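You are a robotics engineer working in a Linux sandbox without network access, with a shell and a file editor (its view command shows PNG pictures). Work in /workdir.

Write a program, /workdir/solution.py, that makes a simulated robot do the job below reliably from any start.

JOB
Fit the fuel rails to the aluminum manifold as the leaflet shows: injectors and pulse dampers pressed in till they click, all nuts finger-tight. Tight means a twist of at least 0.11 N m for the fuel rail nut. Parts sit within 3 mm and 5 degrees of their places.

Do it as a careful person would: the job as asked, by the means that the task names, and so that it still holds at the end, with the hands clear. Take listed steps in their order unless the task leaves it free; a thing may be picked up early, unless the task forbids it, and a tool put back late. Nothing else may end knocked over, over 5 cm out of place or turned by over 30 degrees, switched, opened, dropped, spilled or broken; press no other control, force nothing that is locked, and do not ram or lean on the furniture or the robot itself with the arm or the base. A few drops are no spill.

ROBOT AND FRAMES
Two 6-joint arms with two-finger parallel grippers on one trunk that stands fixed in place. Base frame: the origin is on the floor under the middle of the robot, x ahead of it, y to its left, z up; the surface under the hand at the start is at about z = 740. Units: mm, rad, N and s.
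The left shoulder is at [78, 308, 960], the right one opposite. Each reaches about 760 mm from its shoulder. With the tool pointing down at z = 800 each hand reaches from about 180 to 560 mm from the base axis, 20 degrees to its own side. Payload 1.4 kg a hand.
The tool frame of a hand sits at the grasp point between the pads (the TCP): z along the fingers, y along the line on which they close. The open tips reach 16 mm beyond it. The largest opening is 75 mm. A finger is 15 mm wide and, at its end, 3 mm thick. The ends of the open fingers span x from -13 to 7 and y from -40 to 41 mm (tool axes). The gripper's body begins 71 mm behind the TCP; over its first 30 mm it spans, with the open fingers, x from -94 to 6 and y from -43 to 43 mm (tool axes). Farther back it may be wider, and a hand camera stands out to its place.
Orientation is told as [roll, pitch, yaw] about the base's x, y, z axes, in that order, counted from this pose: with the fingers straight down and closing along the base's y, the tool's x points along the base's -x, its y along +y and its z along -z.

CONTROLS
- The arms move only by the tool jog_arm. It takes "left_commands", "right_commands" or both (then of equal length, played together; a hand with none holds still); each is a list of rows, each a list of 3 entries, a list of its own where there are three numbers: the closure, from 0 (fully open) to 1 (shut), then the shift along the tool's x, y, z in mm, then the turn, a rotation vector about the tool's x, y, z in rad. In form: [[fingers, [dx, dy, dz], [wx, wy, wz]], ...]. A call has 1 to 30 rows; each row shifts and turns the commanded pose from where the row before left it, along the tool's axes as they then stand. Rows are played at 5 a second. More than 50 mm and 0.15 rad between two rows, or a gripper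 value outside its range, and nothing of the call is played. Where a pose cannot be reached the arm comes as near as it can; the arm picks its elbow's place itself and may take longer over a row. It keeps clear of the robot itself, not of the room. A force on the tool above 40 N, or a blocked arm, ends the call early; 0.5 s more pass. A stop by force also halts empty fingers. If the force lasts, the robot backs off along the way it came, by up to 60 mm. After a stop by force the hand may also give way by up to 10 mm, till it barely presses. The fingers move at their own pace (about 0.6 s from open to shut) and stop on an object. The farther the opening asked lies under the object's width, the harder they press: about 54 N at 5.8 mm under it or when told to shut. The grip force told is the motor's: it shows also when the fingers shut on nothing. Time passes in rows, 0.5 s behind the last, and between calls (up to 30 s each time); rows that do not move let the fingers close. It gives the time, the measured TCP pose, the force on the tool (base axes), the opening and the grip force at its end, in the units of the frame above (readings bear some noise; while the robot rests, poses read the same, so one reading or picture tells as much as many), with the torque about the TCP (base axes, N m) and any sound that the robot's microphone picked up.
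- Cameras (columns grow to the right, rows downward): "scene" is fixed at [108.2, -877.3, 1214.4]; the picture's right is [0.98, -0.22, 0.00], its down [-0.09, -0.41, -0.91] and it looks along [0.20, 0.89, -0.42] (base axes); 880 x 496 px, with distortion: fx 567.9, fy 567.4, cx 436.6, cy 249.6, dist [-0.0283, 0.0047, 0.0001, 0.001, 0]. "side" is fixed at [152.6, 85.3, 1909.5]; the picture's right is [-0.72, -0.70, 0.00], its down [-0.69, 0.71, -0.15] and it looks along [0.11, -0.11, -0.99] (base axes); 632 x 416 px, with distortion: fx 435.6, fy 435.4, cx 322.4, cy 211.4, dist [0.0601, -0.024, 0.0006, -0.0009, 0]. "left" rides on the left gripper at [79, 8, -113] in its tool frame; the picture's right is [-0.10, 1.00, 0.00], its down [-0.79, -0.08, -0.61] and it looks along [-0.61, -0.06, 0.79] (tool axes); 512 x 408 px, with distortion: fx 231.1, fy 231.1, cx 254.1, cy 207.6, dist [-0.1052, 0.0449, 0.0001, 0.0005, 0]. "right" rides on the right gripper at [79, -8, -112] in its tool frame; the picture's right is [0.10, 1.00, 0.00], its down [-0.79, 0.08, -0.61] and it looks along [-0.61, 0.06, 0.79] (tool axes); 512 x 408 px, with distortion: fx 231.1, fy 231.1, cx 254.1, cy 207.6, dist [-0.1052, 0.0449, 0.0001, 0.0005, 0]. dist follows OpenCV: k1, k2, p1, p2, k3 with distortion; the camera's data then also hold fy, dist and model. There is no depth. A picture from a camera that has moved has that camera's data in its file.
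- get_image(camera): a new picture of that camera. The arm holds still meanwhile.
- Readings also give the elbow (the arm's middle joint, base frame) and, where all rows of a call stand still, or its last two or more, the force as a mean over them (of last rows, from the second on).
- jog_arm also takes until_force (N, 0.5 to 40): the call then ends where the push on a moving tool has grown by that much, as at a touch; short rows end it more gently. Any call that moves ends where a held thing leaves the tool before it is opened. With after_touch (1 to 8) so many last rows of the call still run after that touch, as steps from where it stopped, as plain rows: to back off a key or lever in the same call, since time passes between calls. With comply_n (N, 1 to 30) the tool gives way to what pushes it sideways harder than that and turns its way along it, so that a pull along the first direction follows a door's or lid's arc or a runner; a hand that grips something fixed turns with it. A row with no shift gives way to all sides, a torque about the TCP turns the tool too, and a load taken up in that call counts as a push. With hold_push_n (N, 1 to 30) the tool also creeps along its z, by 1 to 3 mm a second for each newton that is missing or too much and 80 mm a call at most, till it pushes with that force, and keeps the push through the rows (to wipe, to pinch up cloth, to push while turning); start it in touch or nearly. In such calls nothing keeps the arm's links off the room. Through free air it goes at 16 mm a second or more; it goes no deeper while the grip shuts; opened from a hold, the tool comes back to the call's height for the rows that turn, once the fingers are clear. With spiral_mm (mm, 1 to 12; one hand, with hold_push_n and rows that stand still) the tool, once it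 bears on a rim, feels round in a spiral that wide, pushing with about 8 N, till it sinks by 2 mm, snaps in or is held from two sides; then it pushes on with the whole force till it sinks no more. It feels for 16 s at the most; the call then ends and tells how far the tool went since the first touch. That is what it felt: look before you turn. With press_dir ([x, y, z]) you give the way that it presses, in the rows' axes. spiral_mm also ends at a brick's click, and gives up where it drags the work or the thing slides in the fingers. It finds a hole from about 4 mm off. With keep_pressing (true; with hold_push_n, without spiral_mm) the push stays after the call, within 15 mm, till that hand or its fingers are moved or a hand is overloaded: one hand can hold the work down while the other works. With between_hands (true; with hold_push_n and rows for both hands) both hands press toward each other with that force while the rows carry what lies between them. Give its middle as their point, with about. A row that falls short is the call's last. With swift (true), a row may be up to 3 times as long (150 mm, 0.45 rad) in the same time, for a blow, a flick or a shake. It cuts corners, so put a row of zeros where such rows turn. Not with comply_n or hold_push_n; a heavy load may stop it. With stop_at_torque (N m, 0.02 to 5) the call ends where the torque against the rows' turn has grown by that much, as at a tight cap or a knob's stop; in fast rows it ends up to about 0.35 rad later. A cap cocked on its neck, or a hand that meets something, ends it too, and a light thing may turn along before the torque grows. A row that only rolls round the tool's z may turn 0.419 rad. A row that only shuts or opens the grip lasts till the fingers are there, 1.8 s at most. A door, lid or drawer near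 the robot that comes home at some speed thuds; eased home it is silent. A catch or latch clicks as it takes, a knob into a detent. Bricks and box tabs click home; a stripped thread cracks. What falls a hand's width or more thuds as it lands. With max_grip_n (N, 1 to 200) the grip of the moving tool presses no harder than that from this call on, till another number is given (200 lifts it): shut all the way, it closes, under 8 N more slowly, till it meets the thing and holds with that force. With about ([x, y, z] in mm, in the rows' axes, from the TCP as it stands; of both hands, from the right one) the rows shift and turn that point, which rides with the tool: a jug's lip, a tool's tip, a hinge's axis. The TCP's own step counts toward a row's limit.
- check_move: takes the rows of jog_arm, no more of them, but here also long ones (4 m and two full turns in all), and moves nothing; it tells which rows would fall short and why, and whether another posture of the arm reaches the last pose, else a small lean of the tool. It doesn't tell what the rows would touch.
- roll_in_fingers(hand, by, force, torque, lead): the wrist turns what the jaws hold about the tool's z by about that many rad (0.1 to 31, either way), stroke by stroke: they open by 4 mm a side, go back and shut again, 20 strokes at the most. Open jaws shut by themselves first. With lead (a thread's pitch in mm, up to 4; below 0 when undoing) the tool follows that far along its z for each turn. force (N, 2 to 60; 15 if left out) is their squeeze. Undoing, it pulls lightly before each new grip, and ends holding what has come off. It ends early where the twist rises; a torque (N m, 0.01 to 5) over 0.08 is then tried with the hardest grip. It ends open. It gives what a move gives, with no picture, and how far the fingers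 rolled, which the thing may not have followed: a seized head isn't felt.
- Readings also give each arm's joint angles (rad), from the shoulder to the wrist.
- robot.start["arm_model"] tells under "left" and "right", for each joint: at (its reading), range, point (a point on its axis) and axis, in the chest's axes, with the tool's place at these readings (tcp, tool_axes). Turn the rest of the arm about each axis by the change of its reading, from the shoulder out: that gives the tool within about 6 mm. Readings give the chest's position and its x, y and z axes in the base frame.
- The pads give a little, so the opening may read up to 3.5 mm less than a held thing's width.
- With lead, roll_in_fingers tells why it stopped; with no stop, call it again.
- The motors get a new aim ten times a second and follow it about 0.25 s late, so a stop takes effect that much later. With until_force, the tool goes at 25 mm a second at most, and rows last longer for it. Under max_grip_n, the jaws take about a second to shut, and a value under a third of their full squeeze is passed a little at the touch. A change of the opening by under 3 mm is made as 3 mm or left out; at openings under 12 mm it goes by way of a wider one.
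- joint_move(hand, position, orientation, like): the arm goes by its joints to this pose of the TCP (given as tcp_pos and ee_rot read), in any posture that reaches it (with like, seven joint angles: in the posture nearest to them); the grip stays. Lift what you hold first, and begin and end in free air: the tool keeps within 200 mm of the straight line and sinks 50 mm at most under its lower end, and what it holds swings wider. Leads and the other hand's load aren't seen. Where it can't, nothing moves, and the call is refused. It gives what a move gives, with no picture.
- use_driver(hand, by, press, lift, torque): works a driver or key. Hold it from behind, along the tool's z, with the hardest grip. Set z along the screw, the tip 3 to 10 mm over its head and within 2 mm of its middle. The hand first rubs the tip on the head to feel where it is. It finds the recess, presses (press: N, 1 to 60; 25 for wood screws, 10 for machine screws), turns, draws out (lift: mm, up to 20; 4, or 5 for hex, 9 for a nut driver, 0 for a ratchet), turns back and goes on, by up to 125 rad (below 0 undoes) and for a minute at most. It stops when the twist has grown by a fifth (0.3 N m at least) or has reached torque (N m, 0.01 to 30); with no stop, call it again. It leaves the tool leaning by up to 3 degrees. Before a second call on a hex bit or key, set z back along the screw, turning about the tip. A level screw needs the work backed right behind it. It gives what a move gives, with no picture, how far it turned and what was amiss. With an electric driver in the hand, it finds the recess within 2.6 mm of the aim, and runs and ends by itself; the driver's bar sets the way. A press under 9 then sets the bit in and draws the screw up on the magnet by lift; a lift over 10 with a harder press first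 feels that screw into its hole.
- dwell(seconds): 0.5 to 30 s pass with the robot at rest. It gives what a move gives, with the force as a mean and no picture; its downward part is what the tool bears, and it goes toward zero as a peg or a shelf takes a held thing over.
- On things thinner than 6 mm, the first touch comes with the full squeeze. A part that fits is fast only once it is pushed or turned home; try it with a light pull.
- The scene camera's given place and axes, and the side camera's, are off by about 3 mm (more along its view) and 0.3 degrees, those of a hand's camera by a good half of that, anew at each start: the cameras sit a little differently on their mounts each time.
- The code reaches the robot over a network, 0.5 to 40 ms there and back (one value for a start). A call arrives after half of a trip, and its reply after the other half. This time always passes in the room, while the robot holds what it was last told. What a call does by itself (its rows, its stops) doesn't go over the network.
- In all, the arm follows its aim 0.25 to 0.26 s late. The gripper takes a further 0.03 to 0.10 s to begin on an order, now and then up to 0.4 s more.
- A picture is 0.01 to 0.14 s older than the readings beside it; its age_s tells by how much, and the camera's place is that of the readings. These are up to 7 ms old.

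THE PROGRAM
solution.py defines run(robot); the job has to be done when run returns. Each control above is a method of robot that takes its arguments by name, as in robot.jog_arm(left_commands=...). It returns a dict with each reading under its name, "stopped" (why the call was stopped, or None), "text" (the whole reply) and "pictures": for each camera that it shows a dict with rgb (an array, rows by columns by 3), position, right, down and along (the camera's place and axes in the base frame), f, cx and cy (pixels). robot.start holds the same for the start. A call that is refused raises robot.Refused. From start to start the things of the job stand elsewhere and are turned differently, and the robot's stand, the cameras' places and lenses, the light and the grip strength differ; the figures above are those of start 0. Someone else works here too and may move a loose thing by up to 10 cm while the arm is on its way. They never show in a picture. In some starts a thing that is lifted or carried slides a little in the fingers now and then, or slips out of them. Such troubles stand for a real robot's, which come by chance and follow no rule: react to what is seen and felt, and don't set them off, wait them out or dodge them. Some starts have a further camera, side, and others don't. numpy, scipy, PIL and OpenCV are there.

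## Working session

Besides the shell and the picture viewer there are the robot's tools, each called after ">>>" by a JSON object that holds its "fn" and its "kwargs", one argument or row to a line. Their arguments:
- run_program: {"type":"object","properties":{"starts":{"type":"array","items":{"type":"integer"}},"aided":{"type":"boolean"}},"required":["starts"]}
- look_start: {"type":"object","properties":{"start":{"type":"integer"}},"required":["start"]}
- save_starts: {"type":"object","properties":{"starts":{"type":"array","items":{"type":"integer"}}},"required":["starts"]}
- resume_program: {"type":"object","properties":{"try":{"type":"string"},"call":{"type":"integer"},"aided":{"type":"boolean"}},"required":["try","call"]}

Start 0 reads:
clock: 0.0
left_tcp_pos: [284.2, 423.5, 962.1]
left_ee_rot: [0.005, 0.021, 0.011]
left_force: [0.5, 0.2, 0.7]
left_moment: [-0.01, 0.02, 0.05]
left_gripper_width: 75.0
left_grip_force: 0.1
left_joint angles: [-0.426, 0.108, 0.0, 1.785, 1.265, 1.585, -0.415]
left_elbow: [104.1, 319.9, 1221.9]
right_tcp_pos: [323.0, -226.6, 968.4]
right_ee_rot: [0.011, -0.002, 0.003]
right_force: [-0.9, -0.1, 0.1]
right_moment: [0.04, 0.0, 0.0]
right_gripper_width: 75.0
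right_grip_force: 0.1
right_joint angles: [0.23, 0.162, 0.0, 1.696, 1.279, 1.56, 0.227]
right_elbow: [121.0, -286.1, 1221.0]
chest position: [-0.0, 0.0, 960.0]
chest axes: [[1.0, -0.0002, 0.0], [0.0002, 1.0, 0.0], [0.0, 0.0, 1.0]]
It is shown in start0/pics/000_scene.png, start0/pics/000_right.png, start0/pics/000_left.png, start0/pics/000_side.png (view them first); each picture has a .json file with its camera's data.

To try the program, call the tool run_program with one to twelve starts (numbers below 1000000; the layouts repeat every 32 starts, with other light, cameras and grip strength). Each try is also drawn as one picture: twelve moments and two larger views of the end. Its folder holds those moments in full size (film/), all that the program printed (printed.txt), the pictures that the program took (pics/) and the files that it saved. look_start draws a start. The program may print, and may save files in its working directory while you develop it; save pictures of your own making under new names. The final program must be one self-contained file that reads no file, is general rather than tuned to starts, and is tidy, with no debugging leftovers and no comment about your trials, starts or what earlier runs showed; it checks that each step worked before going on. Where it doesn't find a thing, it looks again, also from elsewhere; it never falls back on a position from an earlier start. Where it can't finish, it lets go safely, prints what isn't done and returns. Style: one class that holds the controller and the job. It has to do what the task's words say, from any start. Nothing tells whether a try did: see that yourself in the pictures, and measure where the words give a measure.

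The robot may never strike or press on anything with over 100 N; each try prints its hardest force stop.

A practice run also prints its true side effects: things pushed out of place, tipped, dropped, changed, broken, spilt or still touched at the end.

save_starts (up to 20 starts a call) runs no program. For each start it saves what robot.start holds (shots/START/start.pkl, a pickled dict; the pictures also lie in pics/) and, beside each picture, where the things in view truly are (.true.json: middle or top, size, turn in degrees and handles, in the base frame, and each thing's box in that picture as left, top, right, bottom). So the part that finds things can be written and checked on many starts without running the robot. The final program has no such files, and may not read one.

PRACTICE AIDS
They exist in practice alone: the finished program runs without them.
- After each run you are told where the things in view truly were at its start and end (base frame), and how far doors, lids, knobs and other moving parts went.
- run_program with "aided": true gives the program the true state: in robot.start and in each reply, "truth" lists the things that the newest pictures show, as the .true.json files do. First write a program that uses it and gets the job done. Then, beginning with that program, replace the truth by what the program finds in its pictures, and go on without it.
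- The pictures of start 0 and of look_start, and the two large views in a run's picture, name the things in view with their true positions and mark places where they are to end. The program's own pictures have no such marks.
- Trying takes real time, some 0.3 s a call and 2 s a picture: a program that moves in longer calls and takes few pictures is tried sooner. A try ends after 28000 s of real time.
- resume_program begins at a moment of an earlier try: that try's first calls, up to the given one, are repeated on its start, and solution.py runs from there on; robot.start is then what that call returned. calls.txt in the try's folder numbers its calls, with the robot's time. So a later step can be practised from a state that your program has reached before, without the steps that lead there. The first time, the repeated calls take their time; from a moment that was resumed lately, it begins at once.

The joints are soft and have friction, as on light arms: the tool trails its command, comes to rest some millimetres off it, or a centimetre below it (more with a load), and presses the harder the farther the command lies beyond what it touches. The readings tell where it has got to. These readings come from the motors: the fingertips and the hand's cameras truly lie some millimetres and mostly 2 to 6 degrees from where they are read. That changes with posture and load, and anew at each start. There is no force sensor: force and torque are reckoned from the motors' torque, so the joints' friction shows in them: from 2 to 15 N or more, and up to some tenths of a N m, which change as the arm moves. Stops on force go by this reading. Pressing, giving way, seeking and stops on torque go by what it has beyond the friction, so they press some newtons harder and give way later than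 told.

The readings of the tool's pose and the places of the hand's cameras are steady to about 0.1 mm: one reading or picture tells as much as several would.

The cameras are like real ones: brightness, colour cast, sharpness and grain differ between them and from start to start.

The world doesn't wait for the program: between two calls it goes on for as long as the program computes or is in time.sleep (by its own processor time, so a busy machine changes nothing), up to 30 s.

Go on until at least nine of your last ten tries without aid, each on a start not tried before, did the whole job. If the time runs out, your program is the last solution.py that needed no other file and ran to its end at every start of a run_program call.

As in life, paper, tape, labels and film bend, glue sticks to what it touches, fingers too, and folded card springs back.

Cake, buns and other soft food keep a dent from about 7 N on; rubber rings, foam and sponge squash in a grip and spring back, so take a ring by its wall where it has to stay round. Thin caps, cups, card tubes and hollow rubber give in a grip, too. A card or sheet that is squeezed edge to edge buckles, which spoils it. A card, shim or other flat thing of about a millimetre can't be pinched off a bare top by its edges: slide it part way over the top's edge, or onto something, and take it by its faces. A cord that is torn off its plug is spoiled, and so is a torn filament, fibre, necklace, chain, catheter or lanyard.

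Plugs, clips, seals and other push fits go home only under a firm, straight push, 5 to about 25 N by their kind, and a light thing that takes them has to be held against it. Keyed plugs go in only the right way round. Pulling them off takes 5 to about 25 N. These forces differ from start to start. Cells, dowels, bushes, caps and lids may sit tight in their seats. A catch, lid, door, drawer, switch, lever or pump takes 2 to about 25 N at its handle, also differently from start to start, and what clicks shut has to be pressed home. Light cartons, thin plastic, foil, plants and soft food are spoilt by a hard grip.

```bash
cd /workdir; ls -laR . | head -50; nproc; free -g; python3 -c "import cv2, scipy, numpy; print(cv2.__version__, scipy.__version__, numpy.__version__)"
```

```text
.:
total 16
drwxr-xr-x  4 agent agent 4096 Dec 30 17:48 .
drwxr-xr-x 22 root  root  4096 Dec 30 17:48 ..
drwxr-xr-x  2 agent agent 4096 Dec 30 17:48 pics
drwxr-xr-x  3 agent agent 4096 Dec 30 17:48 start0

./pics:
total 8
drwxr-xr-x 2 agent agent 4096 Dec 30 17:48 .
drwxr-xr-x 4 agent agent 4096 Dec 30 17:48 ..

./start0:
total 12
drwxr-xr-x 3 agent agent 4096 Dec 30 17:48 .
drwxr-xr-x 4 agent agent 4096 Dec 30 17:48 ..
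drwxr-xr-x 2 agent agent 4096 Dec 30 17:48 pics

./start0/pics:
total 1648
drwxr-xr-x 2 agent agent   4096 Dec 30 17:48 .
drwxr-xr-x 3 agent agent   4096 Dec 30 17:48 ..
-rw-r--r-- 1 agent agent    274 Jan  1  1970 000_left.json
-rw-r--r-- 1 agent agent 322703 Jan  1  1970 000_left.png
-rw-r--r-- 1 agent agent    275 Jan  1  1970 000_right.json
-rw-r--r-- 1 agent agent 304427 Jan  1  1970 000_right.png
-rw-r--r-- 1 agent agent    274 Jan  1  1970 000_scene.json
-rw-r--r-- 1 agent agent 583966 Jan  1  1970 000_scene.png
-rw-r--r-- 1 agent agent    274 Jan  1  1970 000_side.json
-rw-r--r-- 1 agent agent 445725 Jan  1  1970 000_side.png
2
               total        used        free      shared  buff/cache   available
Mem:               3           0           3           0           0           3
Swap:              0           0           0
4.12.0 1.16.1 2.3.5
```

View /workdir/start0/pics/000_scene.png

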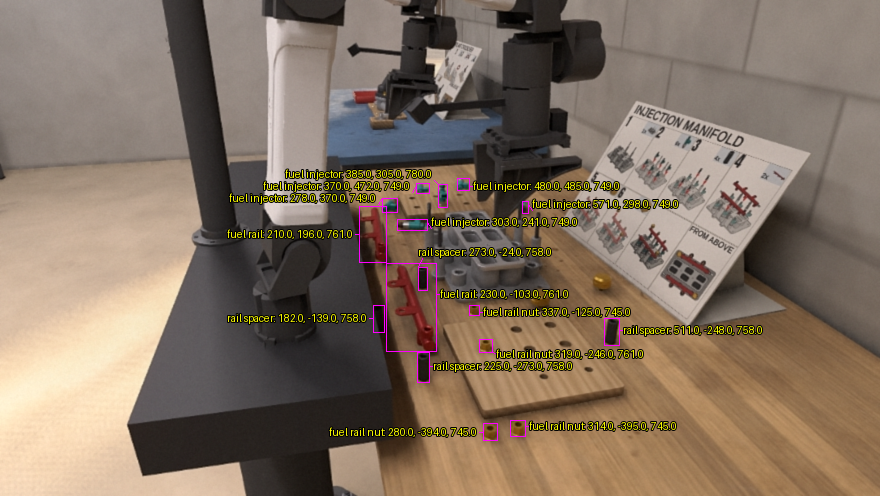

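View /workdir/start0/pics/000_right.png

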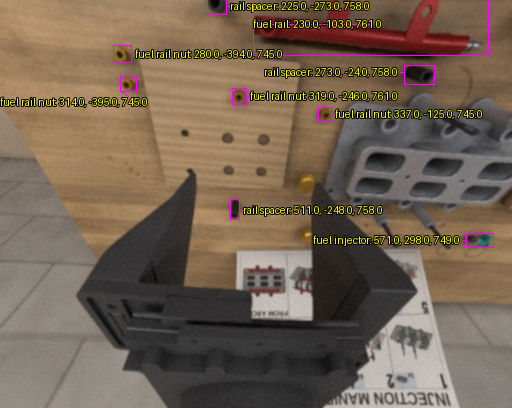

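View /workdir/start0/pics/000_left.png

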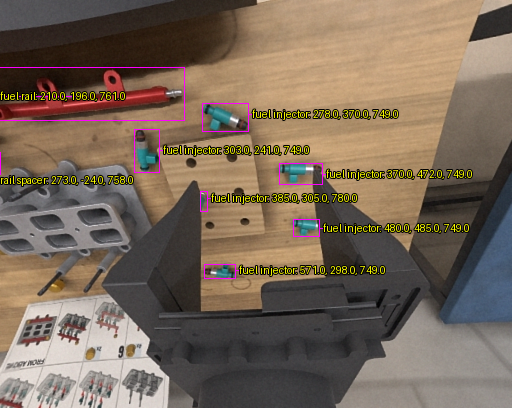

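View /workdir/start0/pics/000_side.png

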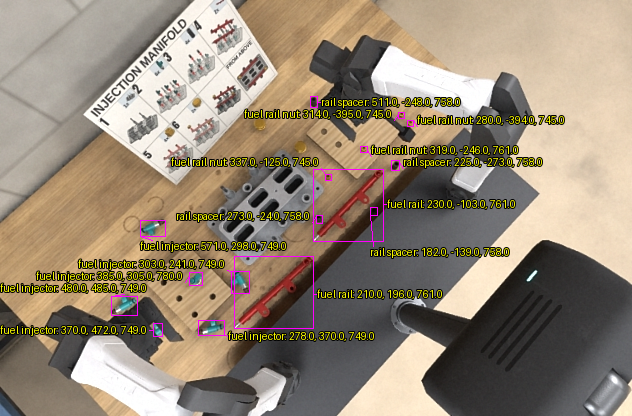

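>>> {"fn": "save_starts", "kwargs": {
  "starts": [0,1,2,3,4,5,6,7,8,9,10,11,12,13,14,15]
}}

```text
shots/0: start.pkl, pics/000_scene.true.json, pics/000_right.true.json, pics/000_left.true.json, pics/000_side.true.json
shots/1: start.pkl, pics/000_scene.true.json, pics/000_right.true.json, pics/000_left.true.json, pics/000_side.true.json
shots/2: start.pkl, pics/000_scene.true.json, pics/000_right.true.json, pics/000_left.true.json, pics/000_side.true.json
shots/3: start.pkl, pics/000_scene.true.json, pics/000_right.true.json, pics/000_left.true.json, pics/000_side.true.json
shots/4: start.pkl, pics/000_scene.true.json, pics/000_right.true.json, pics/000_left.true.json, pics/000_side.true.json
shots/5: start.pkl, pics/000_scene.true.json, pics/000_right.true.json, pics/000_left.true.json, pics/000_side.true.json
shots/6: start.pkl, pics/000_scene.true.json, pics/000_right.true.json, pics/000_left.true.json, pics/000_side.true.json
shots/7: start.pkl, pics/000_scene.true.json, pics/000_right.true.json, pics/000_left.true.json, pics/000_side.true.json
shots/8: start.pkl, pics/000_scene.true.json, pics/000_right.true.json, pics/000_left.true.json, pics/000_side.true.json
shots/9: start.pkl, pics/000_scene.true.json, pics/000_right.true.json, pics/000_left.true.json, pics/000_side.true.json
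shots/10: start.pkl, pics/000_scene.true.json, pics/000_right.true.json, pics/000_left.true.json, pics/000_side.true.json
shots/11: start.pkl, pics/000_scene.true.json, pics/000_right.true.json, pics/000_left.true.json, pics/000_side.true.json
shots/12: start.pkl, pics/000_scene.true.json, pics/000_right.true.json, pics/000_left.true.json, pics/000_side.true.json
shots/13: start.pkl, pics/000_scene.true.json, pics/000_right.true.json, pics/000_left.true.json, pics/000_side.true.json
shots/14: start.pkl, pics/000_scene.true.json, pics/000_right.true.json, pics/000_left.true.json, pics/000_side.true.json
shots/15: start.pkl, pics/000_scene.true.json, pics/000_right.true.json, pics/000_left.true.json, pics/000_side.true.json
```

```bash
cd /workdir; cat start0/pics/*.json; ls -R shots | head -40; df -h /workdir; pip list 2>/dev/null
```

```text
{"position": [207.0, 430.1, 1076.3], "right": [0.0872, 0.9962, 0.0029], "down": [0.8012, -0.0718, 0.5941], "along": [0.592, -0.0494, -0.8044], "f": 231.1, "cx": 254.1, "cy": 207.6, "fy": 231.1, "dist": [-0.1052, 0.0449, 0.0001, 0.0005, 0], "model": "radial", "age_s": 0.023}{"position": [244.2, -235.7, 1080.2], "right": [-0.1019, 0.9947, 0.0101], "down": [0.7855, 0.0743, 0.6143], "along": [0.6104, 0.0705, -0.7889], "f": 231.1, "cx": 254.1, "cy": 207.6, "fy": 231.1, "dist": [-0.1052, 0.0449, 0.0001, 0.0005, 0], "model": "radial", "age_s": 0.031}{"position": [108.2, -877.3, 1214.4], "right": [0.9761, -0.2175, 0.0], "down": [-0.0903, -0.4054, -0.9096], "along": [0.1979, 0.8879, -0.4154], "f": 567.9, "cx": 436.6, "cy": 249.6, "fy": 567.4, "dist": [-0.0283, 0.0047, 0.0001, 0.001, 0], "model": "radial", "age_s": 0.054}{"position": [152.6, 85.3, 1909.5], "right": [-0.7171, -0.6969, 0.0], "down": [-0.6886, 0.7086, -0.1539], "along": [0.1072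, -0.1103, -0.9881], "f": 435.6, "cx": 322.4, "cy": 211.4, "fy": 435.4, "dist": [0.0601, -0.024, 0.0006, -0.0009, 0], "model": "radial", "age_s": 0.059}shots:
0
1
10
11
12
13
14
15
2
3
4
5
6
7
8
9

shots/0:
pics
start.pkl

shots/0/pics:
000_left.json
000_left.png
000_left.true.json
000_right.json
000_right.png
000_right.true.json
000_scene.json
000_scene.png
000_scene.true.json
000_side.json
000_side.png
000_side.true.json

shots/1:
pics
start.pkl

Filesystem      Size  Used Avail Use% Mounted on
/dev/vda        252G  1.4G   80G   2% /
```

```bash
cd /workdir; mkdir -p v; python3 -c "
import cv2,numpy as np,os
ims=[cv2.imread(f'shots/{i}/pics/000_scene.png') for i in range(16)]
print([im.shape for im in ims])
print([os.path.exists(f'shots/{i}/pics/000_side.png') for i in range(16)])
ims=[cv2.resize(im,(880,496)) for im in ims]
for k in range(4):
    a=ims[k*4:k*4+4]
    cv2.imwrite(f'v/m{k}.png',np.vstack([np.hstack(a[:2]),np.hstack(a[2:])]))
im=cv2.imread('shots/0/pics/000_scene.png')
cv2.imwrite('v/leaf.png',cv2.resize(im[90:330,560:820],None,fx=5,fy=5,interpolation=cv2.INTER_CUBIC))
"; python3 -c "
import sys, importlib.metadata as m
print([d.name+' '+d.version for d in m.distributions()])"
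```

```text
[(496, 880, 3), (496, 880, 3), (496, 880, 3), (496, 880, 3), (496, 880, 3), (496, 880, 3), (496, 880, 3), (496, 880, 3), (496, 880, 3), (496, 880, 3), (496, 880, 3), (496, 880, 3), (496, 880, 3), (496, 880, 3), (496, 880, 3), (496, 880, 3)]
[True, True, True, True, True, True, True, True, True, True, True, True, True, True, True, True]
['opencv-python-headless 4.12.0.88', 'PyOpenGL 3.1.10', 'scipy 1.16.1', 'pillow 12.3.0', 'fsspec 2024.12.0', 'numpy 2.3.5', 'absl-py 2.2.2', 'glfw 2.10.0', 'mujoco 3.10.0', 'etils 1.12.0', 'typing_extensions 4.15.0', 'importlib_resources 6.4.4', 'zipp 3.21.0']
```

View /workdir/v/m0.png

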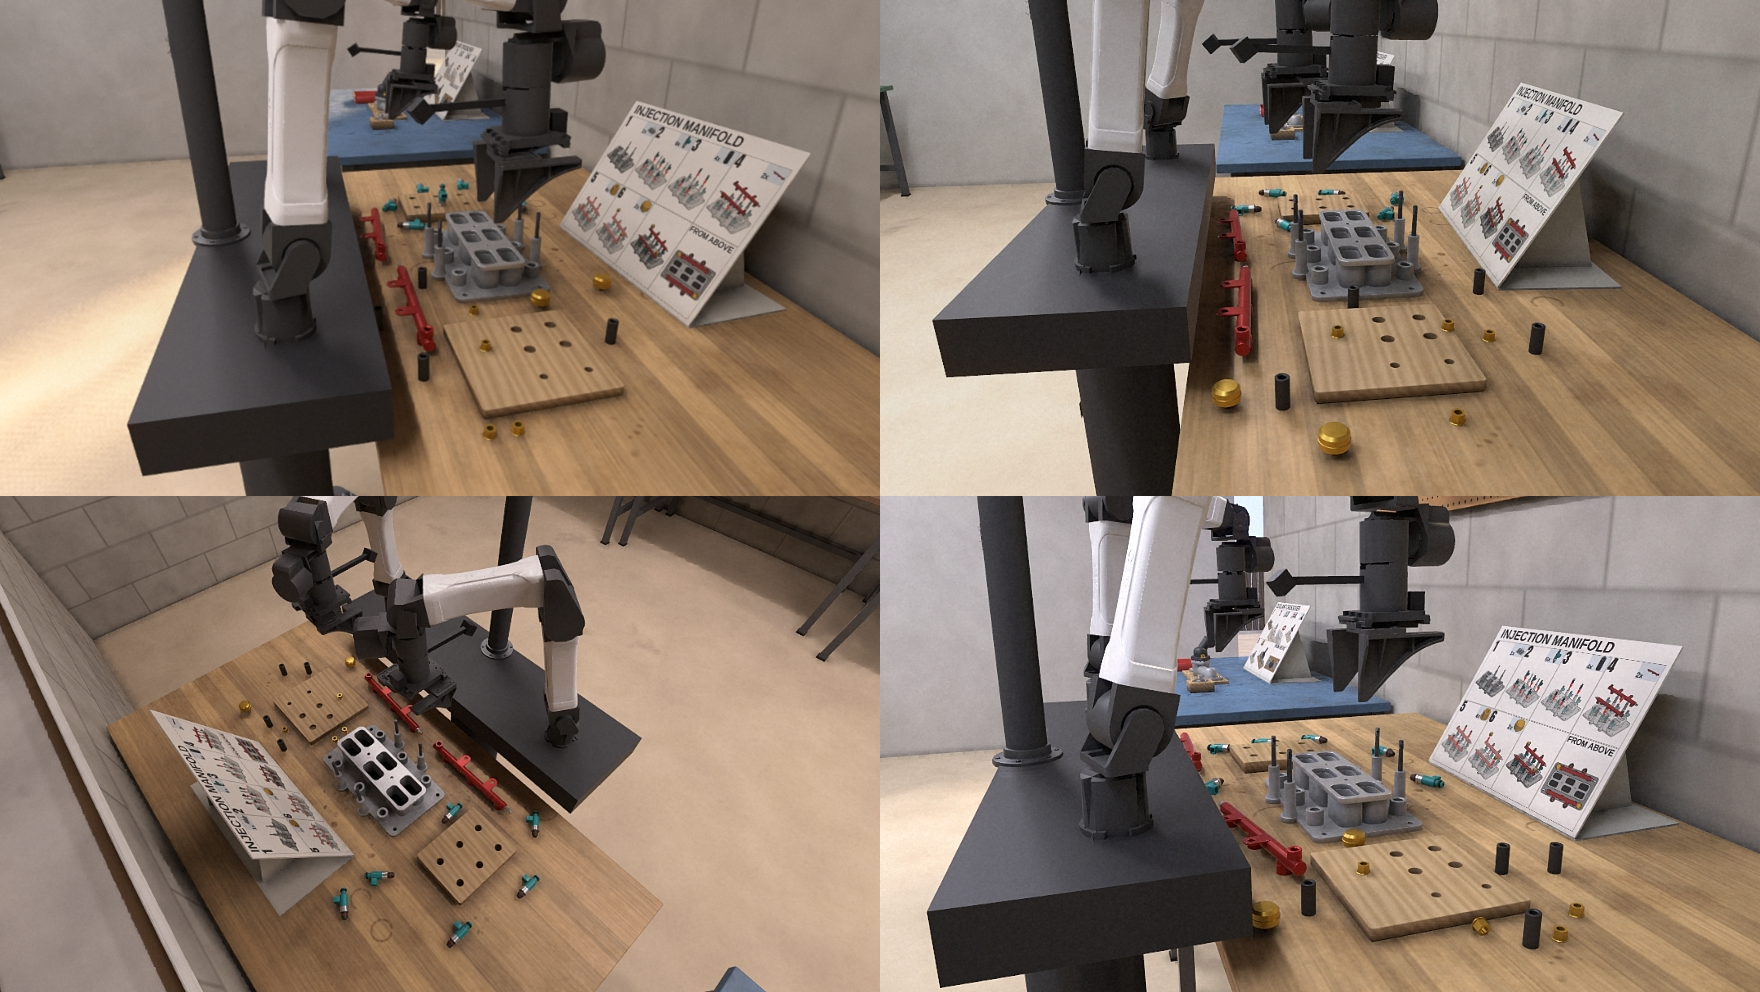

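View /workdir/v/leaf.png

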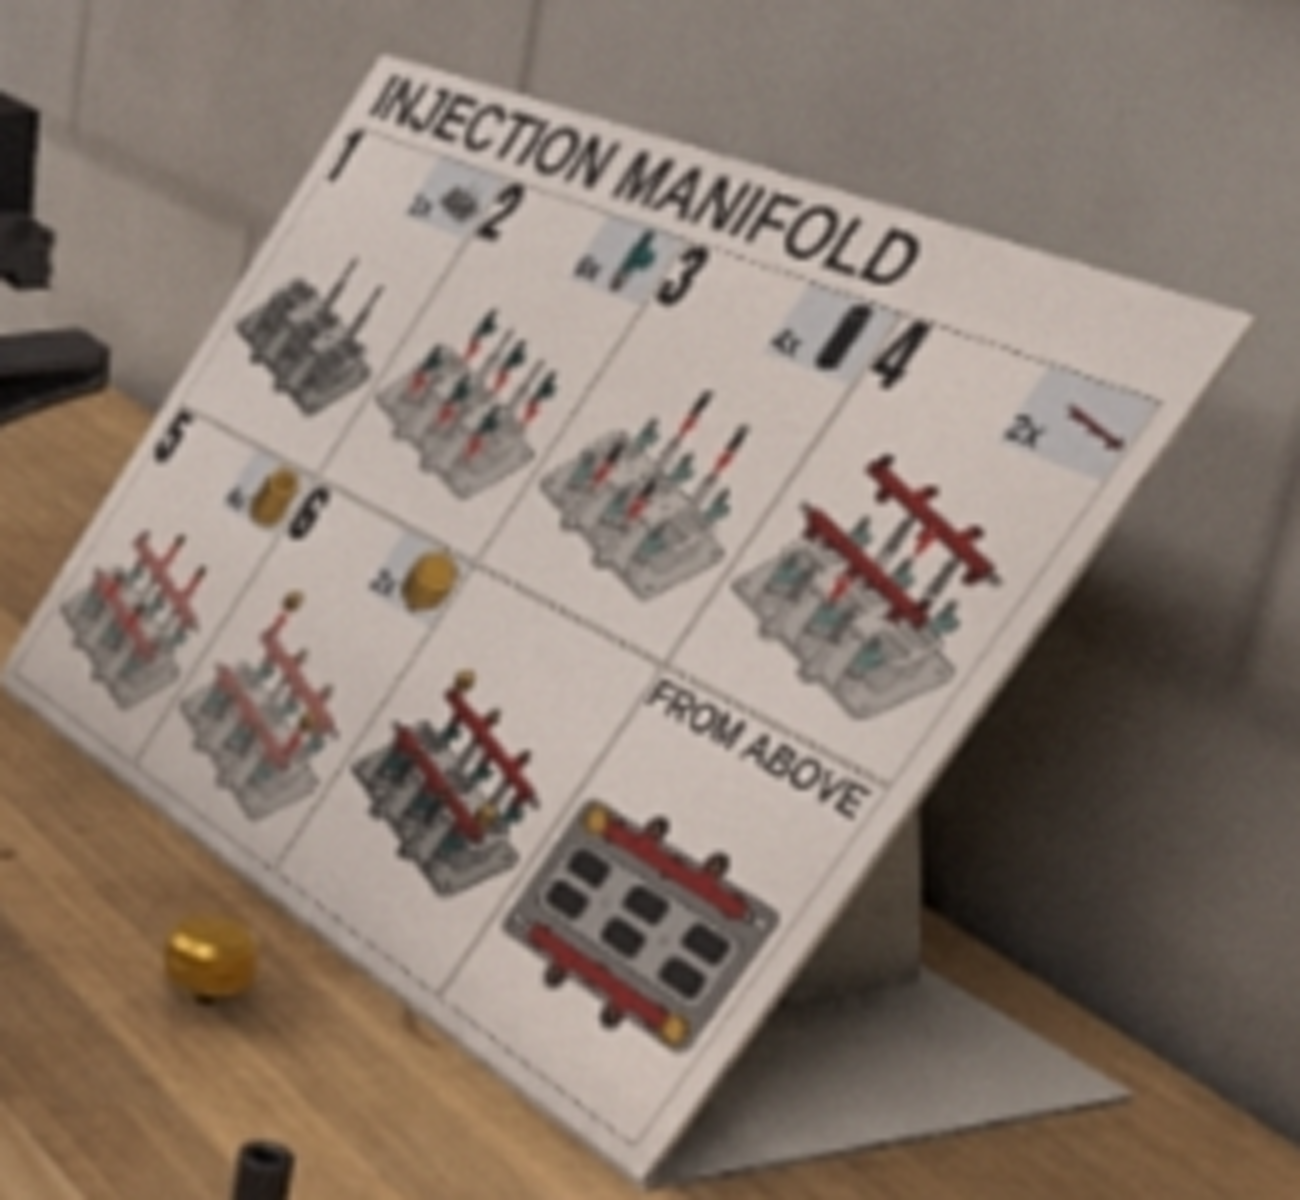

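View /workdir/v/m1.png

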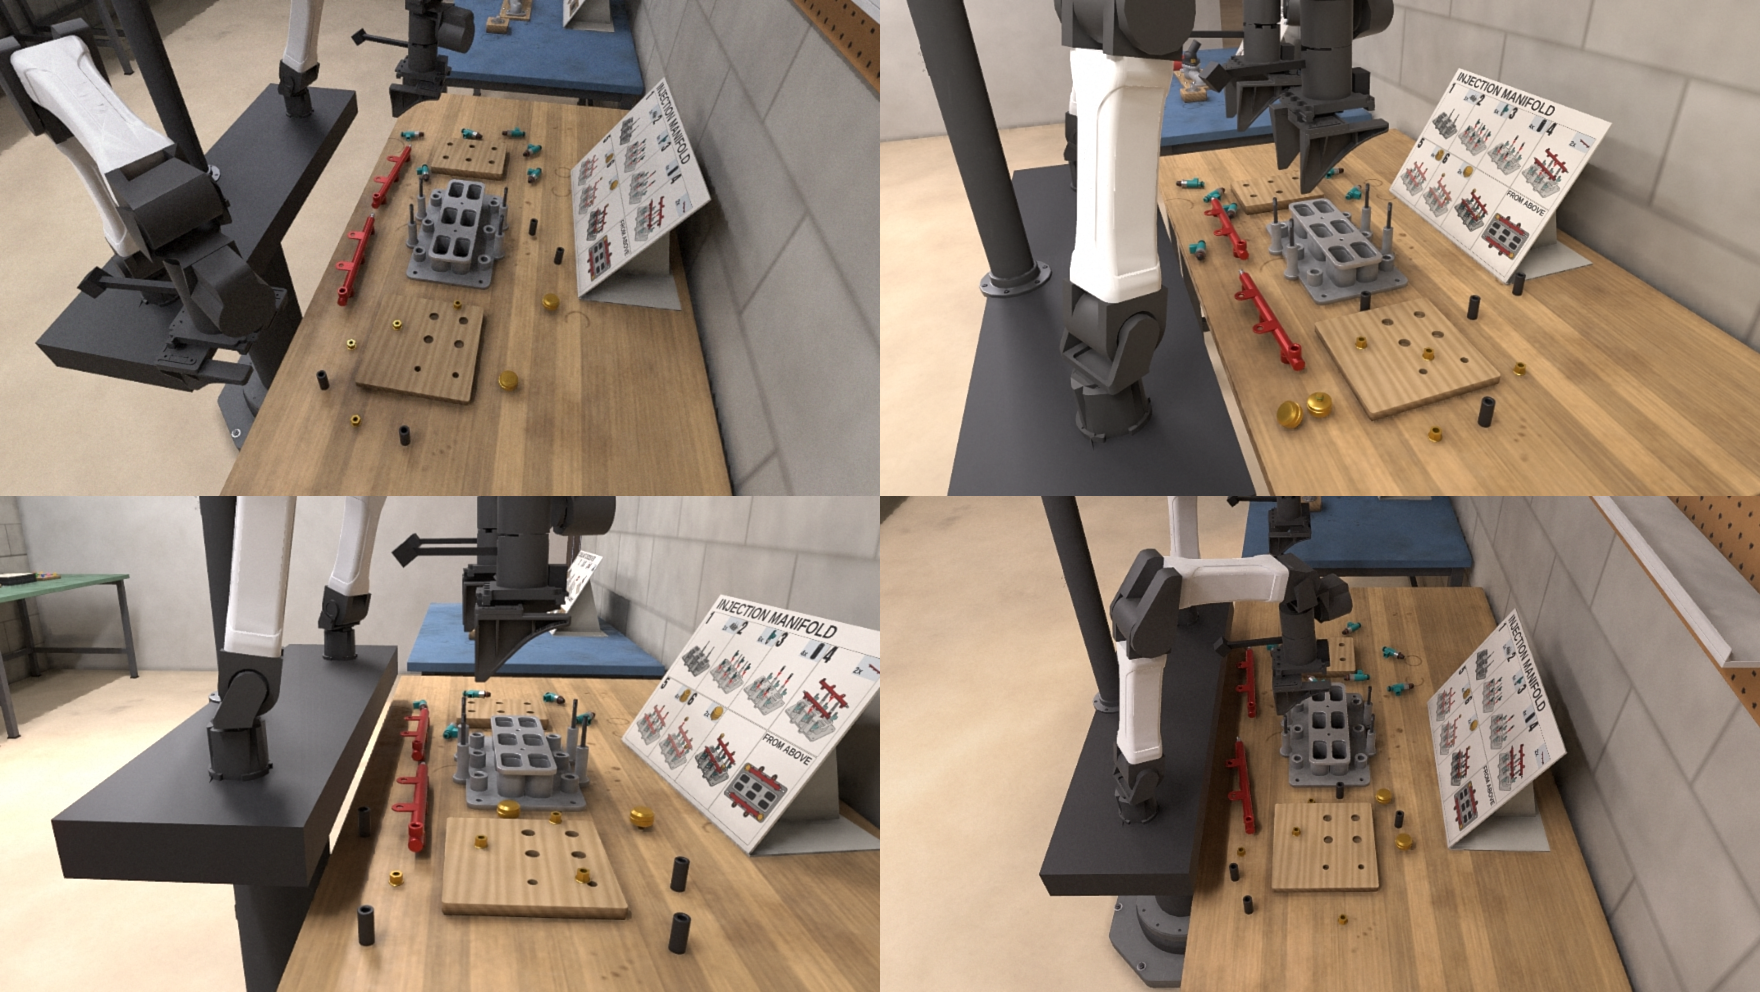

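>>> {"fn": "save_starts", "kwargs": {
  "starts": [16,17,18,19,20,21,22,23,24,25,26,27,28,29,30,31]
}}

```text
shots/16: start.pkl, pics/000_scene.true.json, pics/000_right.true.json, pics/000_left.true.json, pics/000_side.true.json
shots/17: start.pkl, pics/000_scene.true.json, pics/000_right.true.json, pics/000_left.true.json, pics/000_side.true.json
shots/18: start.pkl, pics/000_scene.true.json, pics/000_right.true.json, pics/000_left.true.json, pics/000_side.true.json
shots/19: start.pkl, pics/000_scene.true.json, pics/000_right.true.json, pics/000_left.true.json, pics/000_side.true.json
shots/20: start.pkl, pics/000_scene.true.json, pics/000_right.true.json, pics/000_left.true.json, pics/000_side.true.json
shots/21: start.pkl, pics/000_scene.true.json, pics/000_right.true.json, pics/000_left.true.json, pics/000_side.true.json
shots/22: start.pkl, pics/000_scene.true.json, pics/000_right.true.json, pics/000_left.true.json, pics/000_side.true.json
shots/23: start.pkl, pics/000_scene.true.json, pics/000_right.true.json, pics/000_left.true.json, pics/000_side.true.json
shots/24: start.pkl, pics/000_scene.true.json, pics/000_right.true.json, pics/000_left.true.json, pics/000_side.true.json
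shots/25: start.pkl, pics/000_scene.true.json, pics/000_right.true.json, pics/000_left.true.json, pics/000_side.true.json
shots/26: start.pkl, pics/000_scene.true.json, pics/000_right.true.json, pics/000_left.true.json, pics/000_side.true.json
shots/27: start.pkl, pics/000_scene.true.json, pics/000_right.true.json, pics/000_left.true.json, pics/000_side.true.json
shots/28: start.pkl, pics/000_scene.true.json, pics/000_right.true.json, pics/000_left.true.json, pics/000_side.true.json
shots/29: start.pkl, pics/000_scene.true.json, pics/000_right.true.json, pics/000_left.true.json, pics/000_side.true.json
shots/30: start.pkl, pics/000_scene.true.json, pics/000_right.true.json, pics/000_left.true.json, pics/000_side.true.json
shots/31: start.pkl, pics/000_scene.true.json, pics/000_right.true.json, pics/000_left.true.json, pics/000_side.true.json
```

```bash
cd /workdir; cat > tab.py <<'E'
import json,glob,pickle,numpy as np
T={}
for i in range(32):
    th={}
    for f in glob.glob(f'shots/{i}/pics/*.true.json'):
        for t in json.load(open(f))['things']:
            th[(t['name'],tuple(t['centre']))]=t
    T[i]=list(th.values())
pickle.dump(T,open('truth.pkl','wb'))
names=set(t['name'] for i in T for t in T[i]); print(names)
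print(set(k for i in T for t in T[i] for k in t))
for i in T:
    print(i, end=' ')
    for n,s in [('fuel rail','R'),('fuel injector','I'),('rail spacer','S'),('fuel rail nut','N')]:
        print(s,' '.join(f"({t['centre'][0]:.0f},{t['centre'][1]:.0f},{t['centre'][2]-740:.0f}"+(f" y{t['yaw']:.0f}" if s in 'RI' else '')+(f" t{t['tilt']}" if t['tilt'] not in (0,92) else '')+")" for t in T[i] if t['name']==n),end=' ')
    print()
E
python3 tab.py
```

```text
{'fuel rail nut', 'fuel injector', 'fuel rail', 'pulse damper', 'rail spacer'}
{'box', 'yaw', 'size', 'name', 'foot_top_z', 'centre', 'tilt'}
0 R (210,196,21 y-94) (230,-103,21 y-90) I (480,485,9 y-16) (571,298,9 y160) (303,241,9 y75) (385,305,40 y-90) (278,370,9 y-32) (370,472,9 y-8) S (225,-273,18) (182,-139,18) (273,-24,18) (511,-248,18) N (280,-394,5) (319,-246,21) (314,-395,5) (337,-125,5) 
1 R (197,80,21 y-87) (206,-225,21 y-92) I (563,303,9 y-18) (308,145,9 y29) (422,358,9 y-117) (519,196,9 y-37) (227,258,9 y-104) (292,387,9 y74) S (370,-227,18) (566,-190,18) (256,-444,18) (572,-369,18) N (474,-325,21) (333,-324,21) (431,-492,5) (528,-330,5) 
2 R (233,205,21 y-90) (229,-103,21 y-93) I (654,238,9 y-33) (562,248,9 y49) (221,384,9 y-52) (339,467,9 y-89) (513,439,9 y-89) (342,235,9 y-84) S (397,-425,18) (539,-190,18) (527,-283,18) (340,-381,18) N (423,-122,5) (333,-224,21) (505,-239,5) (386,-130,5) 
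3 R (204,352,21 y-92) (226,-128,21 y-80) I (283,380,9 y-129) (491,394,9 y-140) (595,253,9 y-170) (592,47,9 y33) (384,397,9 y-123) (224,130,9 y-49) S (439,-451,18) (571,-319,18) (508,-299,18) (250,-318,18) N (405,-414,7 t99) (333,-274,21) (524,-415,5) (475,-449,5) 
4 R (303,221,21 y-95) (301,-66,21 y-87) I (646,294,9 y160) (585,483,9 y99) (380,252,9 y-164) (471,450,9 y-115) (636,404,9 y141) (316,416,9 y-81) S (657,89,18) (714,10,18) (340,-354,18) (493,-421,18) N (360,-269,5) (433,-224,21) (531,-158,21) (410,-406,5) 
5 R (280,247,21 y-90) (267,-61,21 y-87) I (222,188,9 y166) (267,512,9 y69) (308,420,9 y-52) (603,326,9 y-49) (596,455,9 y-97) (316,332,9 y159) S (689,-125,18) (431,-86,18) (581,-155,18) (469,-346,18) N (570,-284,5) (383,-174,21) (458,-229,21) (402,-343,5) 
6 R (223,135,21 y-90) (239,-160,21 y-88) I (339,431,9 y-104) (292,175,9 y-15) (508,412,9 y-152) (667,228,9 y-48) (555,266,9 y-47) (220,334,9 y-174) S (550,-332,18) (517,-439,18) (219,-442,18) (185,-225,18) N (237,-335,5) (333,-274,21) (442,-344,21) (431,-205,21) 
7 R (207,185,21 y-85) (214,-147,21 y-81) I (570,300,9 y-131) (470,417,9 y132) (475,210,9 y96) (380,187,9 y34) (578,160,9 y-82) (266,325,9 y174) S (420,-170,18) (251,-430,18) (222,-363,18) (531,-245,18) N (362,-189,5) (333,-274,21) (414,-452,5) (230,-308,5) 
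8 R (367,59,21 y95) (385,-221,21 y-93) I (709,66,9 y16) (467,79,9 y-135) (386,259,9 y140) (544,341,9 y84) (690,-66,9 y-111) (628,78,9 y-8) S (330,-226,18) (700,-286,18) (751,-386,18) (624,-555,18) N (329,-147,5) (495,-393,21) (606,-282,5) (456,-454,21) 
9 R (383,210,21 y-84) (368,-73,21 y95) I (633,239,9 y86) (394,400,9 y-63) (704,454,9 y44) (477,474,9 y-148) (662,307,9 y-164) (590,502,9 y-66) S (440,-119,18) (690,-328,18) (360,-246,18) (411,-434,18) N (449,-154,21) (483,-224,21) (445,-192,21) (683,-162,5) 
10 R (220,55,21 y85) (230,-261,21 y-88) I (382,298,9 y-148) (512,335,9 y11) (551,111,9 y-23) (309,100,9 y80) (210,263,9 y-8) (635,156,9 y21) S (547,-229,18) (337,-279,18) (526,-348,7 t90) (248,-417,18) N (506,-399,5) (347,-379,21) (428,-363,21) (308,-476,21) 
11 R (318,43,21 y75) (295,-411,21 y-88) I (429,282,9 y-132) (657,238,9 y-99) (533,76,9 y-106) (628,115,9 y-124) (559,323,9 y34) (428,88,9 y36) S (620,-410,18) (679,-160,18) (612,-346,18) (633,-98,18) N (368,-478,5) (433,-374,21) (436,-463,21) (375,-389,5) 
12 R (260,162,21 y-88) (280,-153,21 y-90) I (311,354,9 y16) (419,190,9 y107) (443,387,9 y-98) (337,211,9 y-8) (607,182,9 y-74) (567,278,9 y170) S (555,-292,18) (264,-363,18) (277,-323,18) (564,-372,18) N (425,-170,5) (377,-271,21) (339,-306,21) (235,-252,5) 
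13 R (219,253,21 y-87) (214,-69,21 y-90) I (525,353,9 y162) (421,251,9 y63) (297,257,9 y29) (417,476,9 y90) (571,53,9 y105) (595,244,9 y97) S (271,-404,18) (252,-227,18) (423,-240,20) (537,-117,18) N (371,-211,21) (333,-224,21) (336,-310,21) (507,-291,5) 
14 R (364,389,21 y-80) (380,-53,21 y-90) I (477,295,9 y77) (350,126,9 y179) (372,210,9 y-11) (685,136,9 y-135) (569,510,9 y64) (706,246,9 y17) S (469,-76,18) (565,-371,18) (403,-211,18) (529,-333,18) N (695,-211,5) (483,-174,21) (550,-102,21) (613,-315,5) 
15 R (273,298,21 y96) (259,-191,21 y83) I (459,490,9 y-81) (591,270,9 y158) (605,449,9 y-82) (656,325,9 y176) (419,240,9 y110) (605,356,9 y31) S (608,55,18) (334,-125,18) (329,-207,18) (563,-154,18) N (248,22,5) (383,-224,21) (502,-318,21) (570,-374,5) 
16 R (310,142,21 y-82) (339,-161,21 y-88) I (393,398,9 y56) (308,329,9 y100) (686,358,9 y30) (536,201,9 y75) (526,419,9 y176) (627,227,9 y176) S (280,-15,18) (557,-454,18) (612,-199,18) (555,-185,18) N (414,-414,7 t99) (433,-274,21) (361,-397,5) (603,-317,5) 
17 R (225,126,21 y-93) (223,-237,21 y-95) I (522,334,9 y-177) (376,197,9 y63) (556,3,9 y-63) (366,442,9 y91) (429,416,9 y167) (525,271,9 y86) S (228,-39,18) (353,-462,18) (557,-82,18) (363,-417,18) N (511,-305,8 t95) (356,-263,21) (396,-231,21) (535,-397,5) 
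18 R (273,148,21 y-81) (265,-141,21 y-79) I (284,329,9 y56) (533,185,9 y-66) (311,407,9 y161) (448,440,9 y57) (625,333,9 y-62) (566,259,9 y94) S (670,-219,18) (275,-413,18) (311,-308,18) (413,-414,18) N (528,-277,21) (383,-274,21) (363,-464,5) (540,-421,5) 
19 R (317,29,21 y-98) (342,-311,21 y-92) I (442,330,9 y144) (615,308,9 y-66) (491,95,9 y104) (627,154,9 y-142) (630,80,9 y82) (343,228,9 y-12) S (657,-152,18) (336,-481,18) (552,-282,18) (628,-452,18) N (602,-390,5) (433,-374,21) (602,-324,5) (485,-315,21) 
20 R (231,40,21 y-92) (197,-244,21 y-88) I (413,314,9 y-107) (517,300,9 y-101) (224,248,9 y-154) (324,309,9 y110) (525,130,9 y171) (625,222,9 y81) S (549,-37,18) (254,-375,18) (220,-524,18) (545,-317,18) N (320,-279,5) (333,-374,21) (508,-459,5) (490,-435,8 t102) 
21 R (226,191,21 y-87) (215,-105,21 y-94) I (219,352,9 y22) (323,225,9 y-133) (320,438,9 y-112) (634,410,9 y51) (557,219,9 y177) (443,231,9 y-111) S (588,-6,18) (656,-184,18) (370,-433,18) (247,-310,18) N (273,-321,8 t99) (333,-224,21) (354,-131,5) (452,-158,21) 
22 R (253,181,21 y90) (206,-123,21 y-88) I (523,380,9 y102) (450,565,9 y-3) (544,309,9 y62) (556,156,9 y-38) (206,528,9 y148) (237,364,9 y-164) S (420,-385,18) (542,-30,18) (411,-348,18) (311,-341,18) N (193,64,5) (333,-174,21) (530,-105,5) 
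23 R (279,27,21 y-93) (286,-255,21 y-86) I (456,70,9 y-49) (661,99,9 y-130) (286,243,9 y-74) (583,319,9 y45) (690,70,9 y66) (445,320,9 y83) S (562,-528,18) (579,-408,18) (444,-570,18) (585,-484,18) N (224,-285,5) (383,-374,21) (378,-283,5) (575,-275,5) 
24 R (268,245,21 y-86) (294,-40,21 y-90) I (593,284,9 y119) (605,473,9 y110) (376,280,9 y172) (245,457,9 y-161) (521,512,9 y50) (406,515,9 y17) S (245,13,18) (443,-190,26) (243,-122,18) (307,-312,18) N (562,-204,5) (383,-174,21) (565,-285,5) (509,-70,5) 
25 R (233,82,21 y-88) (202,-210,21 y-89) I (569,270,9 y77) (553,53,9 y-170) (243,319,9 y115) (575,179,9 y59) (415,126,9 y-160) (635,335,9 y-12) S (615,-375,18) (251,-356,18) (293,-226,18) (588,-300,18) N (532,-122,5) (333,-324,21) (500,-332,5) (352,-474,5 t180) 
26 R (209,236,21 y-91) (208,-53,21 y-95) I (245,415,9 y-7) (355,496,9 y89) (573,416,9 y-106) (567,116,9 y-31) (336,277,9 y-111) (552,321,9 y-1) S (484,-359,18) (290,-85,18) (587,-144,18) (536,-70,18) N (539,31,5) (333,-174,21) (431,-283,21) (357,-367,5) 
27 R (258,274,21 y106) (249,-105,21 y-91) I (552,363,9 y-167) (604,32,9 y9) (416,192,9 y40) (369,268,40 y-66) (562,281,9 y44) (588,201,9 y37) S (242,-311,18) (353,-436,18) (437,-486,18) (634,-266,18) N (593,-388,5) (384,-261,21) (537,-262,8 t93) (484,-208,21) 
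28 R (296,205,21 y-87) (261,-190,21 y-81) I (541,338,9 y162) (620,40,9 y-69) (256,396,9 y-27) (461,485,9 y-8) (658,336,9 y78) (629,218,9 y-24) S (447,-457,18) (293,-7,18) (292,-366,18) (450,-131,18) N (227,-9,5) (383,-224,21) (592,-207,5) (310,-293,5 t180) 
29 R (296,244,21 y88) (327,-123,21 y-96) I (553,465,9 y76) (316,437,9 y142) (675,311,9 y-108) (749,246,9 y38) (447,238,9 y-100) (371,298,9 y-44) S (319,-310,18) (643,-367,18) (407,-394,18) (702,-80,18) N (330,78,5) (433,-224,21) (462,-136,5) (355,-318,5) 
30 R (206,101,21 y-91) (238,-192,21 y-90) I (577,89,9 y-156) (375,388,9 y107) (414,146,9 y67) (258,333,9 y-44) (499,168,9 y142) (559,317,9 y-111) S (565,-371,18) (216,-467,18) (595,-410,18) (559,5,18) N (460,-224,5 t180) (333,-324,21) (423,-419,21) (172,-274,5) 
31 R (351,347,21 y-89) (380,-53,21 y-90) I (518,550,9 y116) (677,177,9 y148) (676,329,9 y-74) (423,492,9 y43) (454,295,9 y20) (424,373,9 y-24) S (711,-140,18) (382,171,18) (611,-356,18) (547,-82,18) N (323,136,5) (481,-195,21) (474,-164,21) (333,-4,5) 
```

```bash
cd /workdir; python3 -c "
import pickle
T=pickle.load(open('truth.pkl','rb'))
for i in T:
    print(i,len(T[i]),[(t['centre'],t['size'],t['tilt'],t['foot_top_z']) for t in T[i] if t['name']=='pulse damper'])
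for i in range(32):
    s=pickle.load(open(f'shots/{i}/start.pkl','rb'))
    print(i,[ (c,p['position'].round(0).tolist(),round(p['f'])) for c,p in s['pictures'].items() if c in ('scene','side')], s['pictures']['left']['f'], s['pictures']['right']['f'], s['left_tcp_pos'],s['right_tcp_pos'], s['chest position'])
" | cut -c1-260
```

```text
0 16 []
1 16 []
2 16 []
3 16 []
4 16 []
5 16 []
6 16 []
7 16 []
8 16 []
9 16 []
10 16 []
11 16 []
12 16 []
13 16 []
14 16 []
15 16 []
16 16 []
17 16 []
18 16 []
19 16 []
20 16 []
21 16 []
22 16 [([539.0, 14.0, 754.0], [31.0, 31.0, 27.0], 0, [740.0, 767.0])]
23 16 []
24 16 []
25 16 []
26 16 []
27 16 []
28 16 []
29 16 []
30 16 []
31 16 []
0 [('scene', [108.0, -877.0, 1214.0], 568), ('side', [153.0, 85.0, 1910.0], 436)] 231.1 231.1 [284.2, 423.5, 962.1] [323.0, -226.6, 968.4] [-0.0, 0.0, 960.0]
1 [('scene', [224.0, -1004.0, 1124.0], 623), ('side', [-6.0, -237.0, 2190.0], 554)] 231.1 231.1 [271.4, 31.2, 970.0] [312.4, -241.5, 968.4] [-0.1, 0.0, 960.1]
2 [('scene', [663.0, 545.0, 1667.0], 431), ('side', [143.0, -309.0, 1816.0], 381)] 231.1 231.1 [259.0, 84.7, 996.0] [288.2, -169.4, 1029.4] [-0.0, 0.1, 959.9]
3 [('scene', [57.0, -925.0, 1086.0], 647), ('side', [366.0, 132.0, 2254.0], 475)] 231.1 231.1 [288.1, 422.8, 966.1] [344.4, -195.5, 967.9] [0.1, -0.0, 960.0]
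4 [('scene', [604.0, -757.0, 1491.0], 510), ('side', [246.0, 363.0, 1833.0], 438)] 231.1 231.1 [346.4, 190.9, 968.4] [263.7, -458.5, 965.1] [0.1, -0.1, 960.1]
5 [('scene', [92.0, -748.0, 1266.0], 575), ('side', [726.0, 107.0, 1804.0], 494)] 231.1 231.1 [299.7, 147.8, 1003.6] [305.7, -131.2, 1013.9] [0.0, 0.0, 960.0]
6 [('scene', [306.0, -944.0, 1127.0], 633), ('side', [469.0, 497.0, 2143.0], 466)] 231.1 231.1 [314.0, 106.7, 969.1] [328.4, -216.6, 968.1] [-0.0, -0.2, 960.2]
7 [('scene', [354.0, -1032.0, 1730.0], 647), ('side', [-536.0, -936.0, 2087.0], 554)] 231.1 231.1 [271.5, 448.4, 965.2] [307.1, -124.2, 968.7] [-0.0, -0.0, 959.9]
8 [('scene', [734.0, 429.0, 1689.0], 493), ('side', [160.0, 149.0, 2207.0], 554)] 231.1 231.1 [315.8, 103.3, 969.5] [335.2, -264.5, 1012.6] [-0.2, 0.1, 960.0]
9 [('scene', [664.0, -790.0, 1425.0], 512), ('side', [257.0, -57.0, 1889.0], 393)] 231.1 231.1 [259.3, 464.9, 996.4] [267.9, -459.4, 965.8] [-0.1, -0.1, 959.9]
10 [('scene', [716.0, -752.0, 1573.0], 479), ('side', [-13.0, -998.0, 1248.0], 554)] 231.1 231.1 [271.5, 28.4, 970.1] [299.3, -257.0, 1021.1] [-0.0, -0.2, 959.9]
11 [('scene', [657.0, 656.0, 1450.0], 449), ('side', [260.0, -40.0, 1876.0], 408)] 231.1 231.1 [313.5, 355.7, 965.8] [251.4, -357.4, 966.6] [0.1, 0.1, 960.2]
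12 [('scene', [192.0, -836.0, 1398.0], 547), ('side', [114.0, 184.0, 1822.0], 417)] 231.1 231.1 [285.3, 430.3, 966.7] [330.0, -216.5, 968.3] [0.1, 0.1, 960.0]
13 [('scene', [578.0, -695.0, 1508.0], 568), ('side', [-531.0, -741.0, 2212.0], 554)] 231.1 231.1 [307.8, 124.3, 1004.6] [304.8, -131.3, 968.3] [0.1, 0.1, 960.1]
14 [('scene', [374.0, -611.0, 1663.0], 522), ('side', [318.0, 24.0, 1903.0], 493)] 231.1 231.1 [299.2, 146.8, 968.2] [263.8, -459.4, 966.2] [-0.2, 0.0, 960.1]
15 [('scene', [616.0, -756.0, 1414.0], 468), ('side', [218.0, 51.0, 1893.0], 444)] 231.1 231.1 [326.7, 223.7, 996.3] [299.6, -400.3, 987.7] [0.0, 0.1, 960.0]
16 [('scene', [797.0, 559.0, 1590.0], 427), ('side', [102.0, -365.0, 2175.0], 468)] 231.1 231.1 [281.9, 428.5, 967.4] [334.4, -208.6, 968.4] [-0.0, -0.1, 960.1]
17 [('scene', [671.0, -771.0, 1400.0], 499), ('side', [32.0, -1264.0, 1211.0], 554)] 231.1 231.1 [267.1, 61.3, 968.8] [288.5, -269.8, 1016.0] [0.1, -0.0, 960.0]
18 [('scene', [208.0, -758.0, 1560.0], 477), ('side', [391.0, 968.0, 1160.0], 506)] 231.1 231.1 [306.0, 129.6, 969.1] [296.0, -152.6, 967.7] [0.1, 0.0, 960.1]
19 [('scene', [-38.0, -739.0, 1436.0], 612), ('side', [261.0, -169.0, 1856.0], 445)] 231.1 231.1 [304.1, 385.0, 967.5] [276.0, -281.8, 967.2] [0.0, 0.0, 959.9]
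20 [('scene', [173.0, -1008.0, 1210.0], 586), ('side', [110.0, 97.0, 1871.0], 354)] 231.1 231.1 [298.6, 396.6, 967.7] [303.4, -295.9, 1010.2] [-0.0, 0.1, 960.0]
21 [('scene', [-399.0, 763.0, 2312.0], 647), ('side', [719.0, 90.0, 1828.0], 506)] 231.1 231.1 [317.8, 99.4, 968.9] [307.4, -126.6, 968.8] [0.0, 0.1, 959.9]
22 [('scene', [419.0, -904.0, 1806.0], 647), ('side', [-52.0, 298.0, 1834.0], 487)] 231.1 231.1 [331.0, 214.7, 968.2] [313.1, -110.4, 968.2] [-0.0, -0.0, 959.7]
23 [('scene', [188.0, -957.0, 1401.0], 541), ('side', [634.0, 28.0, 1858.0], 411)] 231.1 231.1 [269.2, -22.0, 970.4] [260.9, -294.3, 966.8] [-0.3, 0.1, 959.9]
24 [('scene', [729.0, -913.0, 1744.0], 647), ('side', [-125.0, 374.0, 2150.0], 554)] 231.1 231.1 [294.9, 153.3, 995.1] [280.8, -430.0, 965.5] [0.2, -0.0, 960.0]
25 [('scene', [687.0, 691.0, 1468.0], 480), ('side', [30.0, 177.0, 1848.0], 348)] 231.1 231.1 [294.9, 403.9, 965.8] [344.3, -253.9, 996.2] [0.1, 0.0, 960.1]
26 [('scene', [104.0, -854.0, 1069.0], 647), ('side', [642.0, 347.0, 2151.0], 499)] 231.1 231.1 [283.3, 177.5, 1020.8] [263.3, -79.3, 998.3] [-0.1, -0.1, 960.0]
27 [('scene', [61.0, 1064.0, 1560.0], 647), ('side', [131.0, 438.0, 2124.0], 462)] 231.1 231.1 [269.9, 40.8, 969.8] [328.4, -218.5, 996.8] [0.2, 0.1, 960.2]
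28 [('scene', [148.0, -903.0, 1177.0], 619), ('side', [194.0, 246.0, 1873.0], 343)] 231.1 231.1 [276.3, 441.1, 963.9] [325.1, -222.7, 998.6] [0.1, 0.0, 960.0]
29 [('scene', [582.0, 759.0, 1580.0], 550), ('side', [92.0, -175.0, 2206.0], 554)] 231.1 231.1 [256.5, 466.2, 965.3] [304.6, -131.0, 969.0] [-0.1, 0.0, 960.2]
30 [('scene', [705.0, 617.0, 1469.0], 504), ('side', [156.0, 291.0, 1800.0], 415)] 231.1 231.1 [308.3, 376.4, 989.7] [314.0, -357.2, 968.1] [0.0, -0.1, 960.0]
31 [('scene', [257.0, 792.0, 1579.0], 467), ('side', [246.0, 60.0, 1896.0], 414)] 231.1 231.1 [300.1, 146.6, 989.7] [282.3, -432.3, 965.2] [0.1, 0.2, 960.1]
```

>>> {"fn": "look_start", "kwargs": {
  "start": 8
}}

```text
clock: 0.0
left_tcp_pos: [315.8, 103.3, 969.5]
left_ee_rot: [-0.012, -0.002, -0.014]
left_force: [-0.1, 0.2, 0.8]
left_moment: [0.0, 0.04, -0.01]
left_gripper_width: 75.2
left_grip_force: 0.0
left_joint angles: [0.578, 0.326, 0.0, 1.487, 1.321, 1.562, 0.564]
left_elbow: [148.0, 242.9, 1209.9]
right_tcp_pos: [335.2, -264.5, 1012.6]
right_ee_rot: [0.004, -0.009, 0.004]
right_force: [-0.9, 0.3, 0.4]
right_moment: [-0.02, -0.01, 0.01]
right_gripper_width: 75.2
right_grip_force: 0.1
right_joint angles: [0.11, 0.187, 0.0, 1.489, 1.456, 1.567, 0.105]
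right_elbow: [128.9, -292.0, 1219.1]
chest position: [-0.2, 0.1, 960.0]
chest axes: [[1.0, 0.0, 0.0], [0.0, 1.0, 0.0], [0.0, 0.0, 1.0]]
pictures: runs/003_start8/pics/000_scene.png, runs/003_start8/pics/000_right.png, runs/003_start8/pics/000_left.png, runs/003_start8/pics/000_side.png
```

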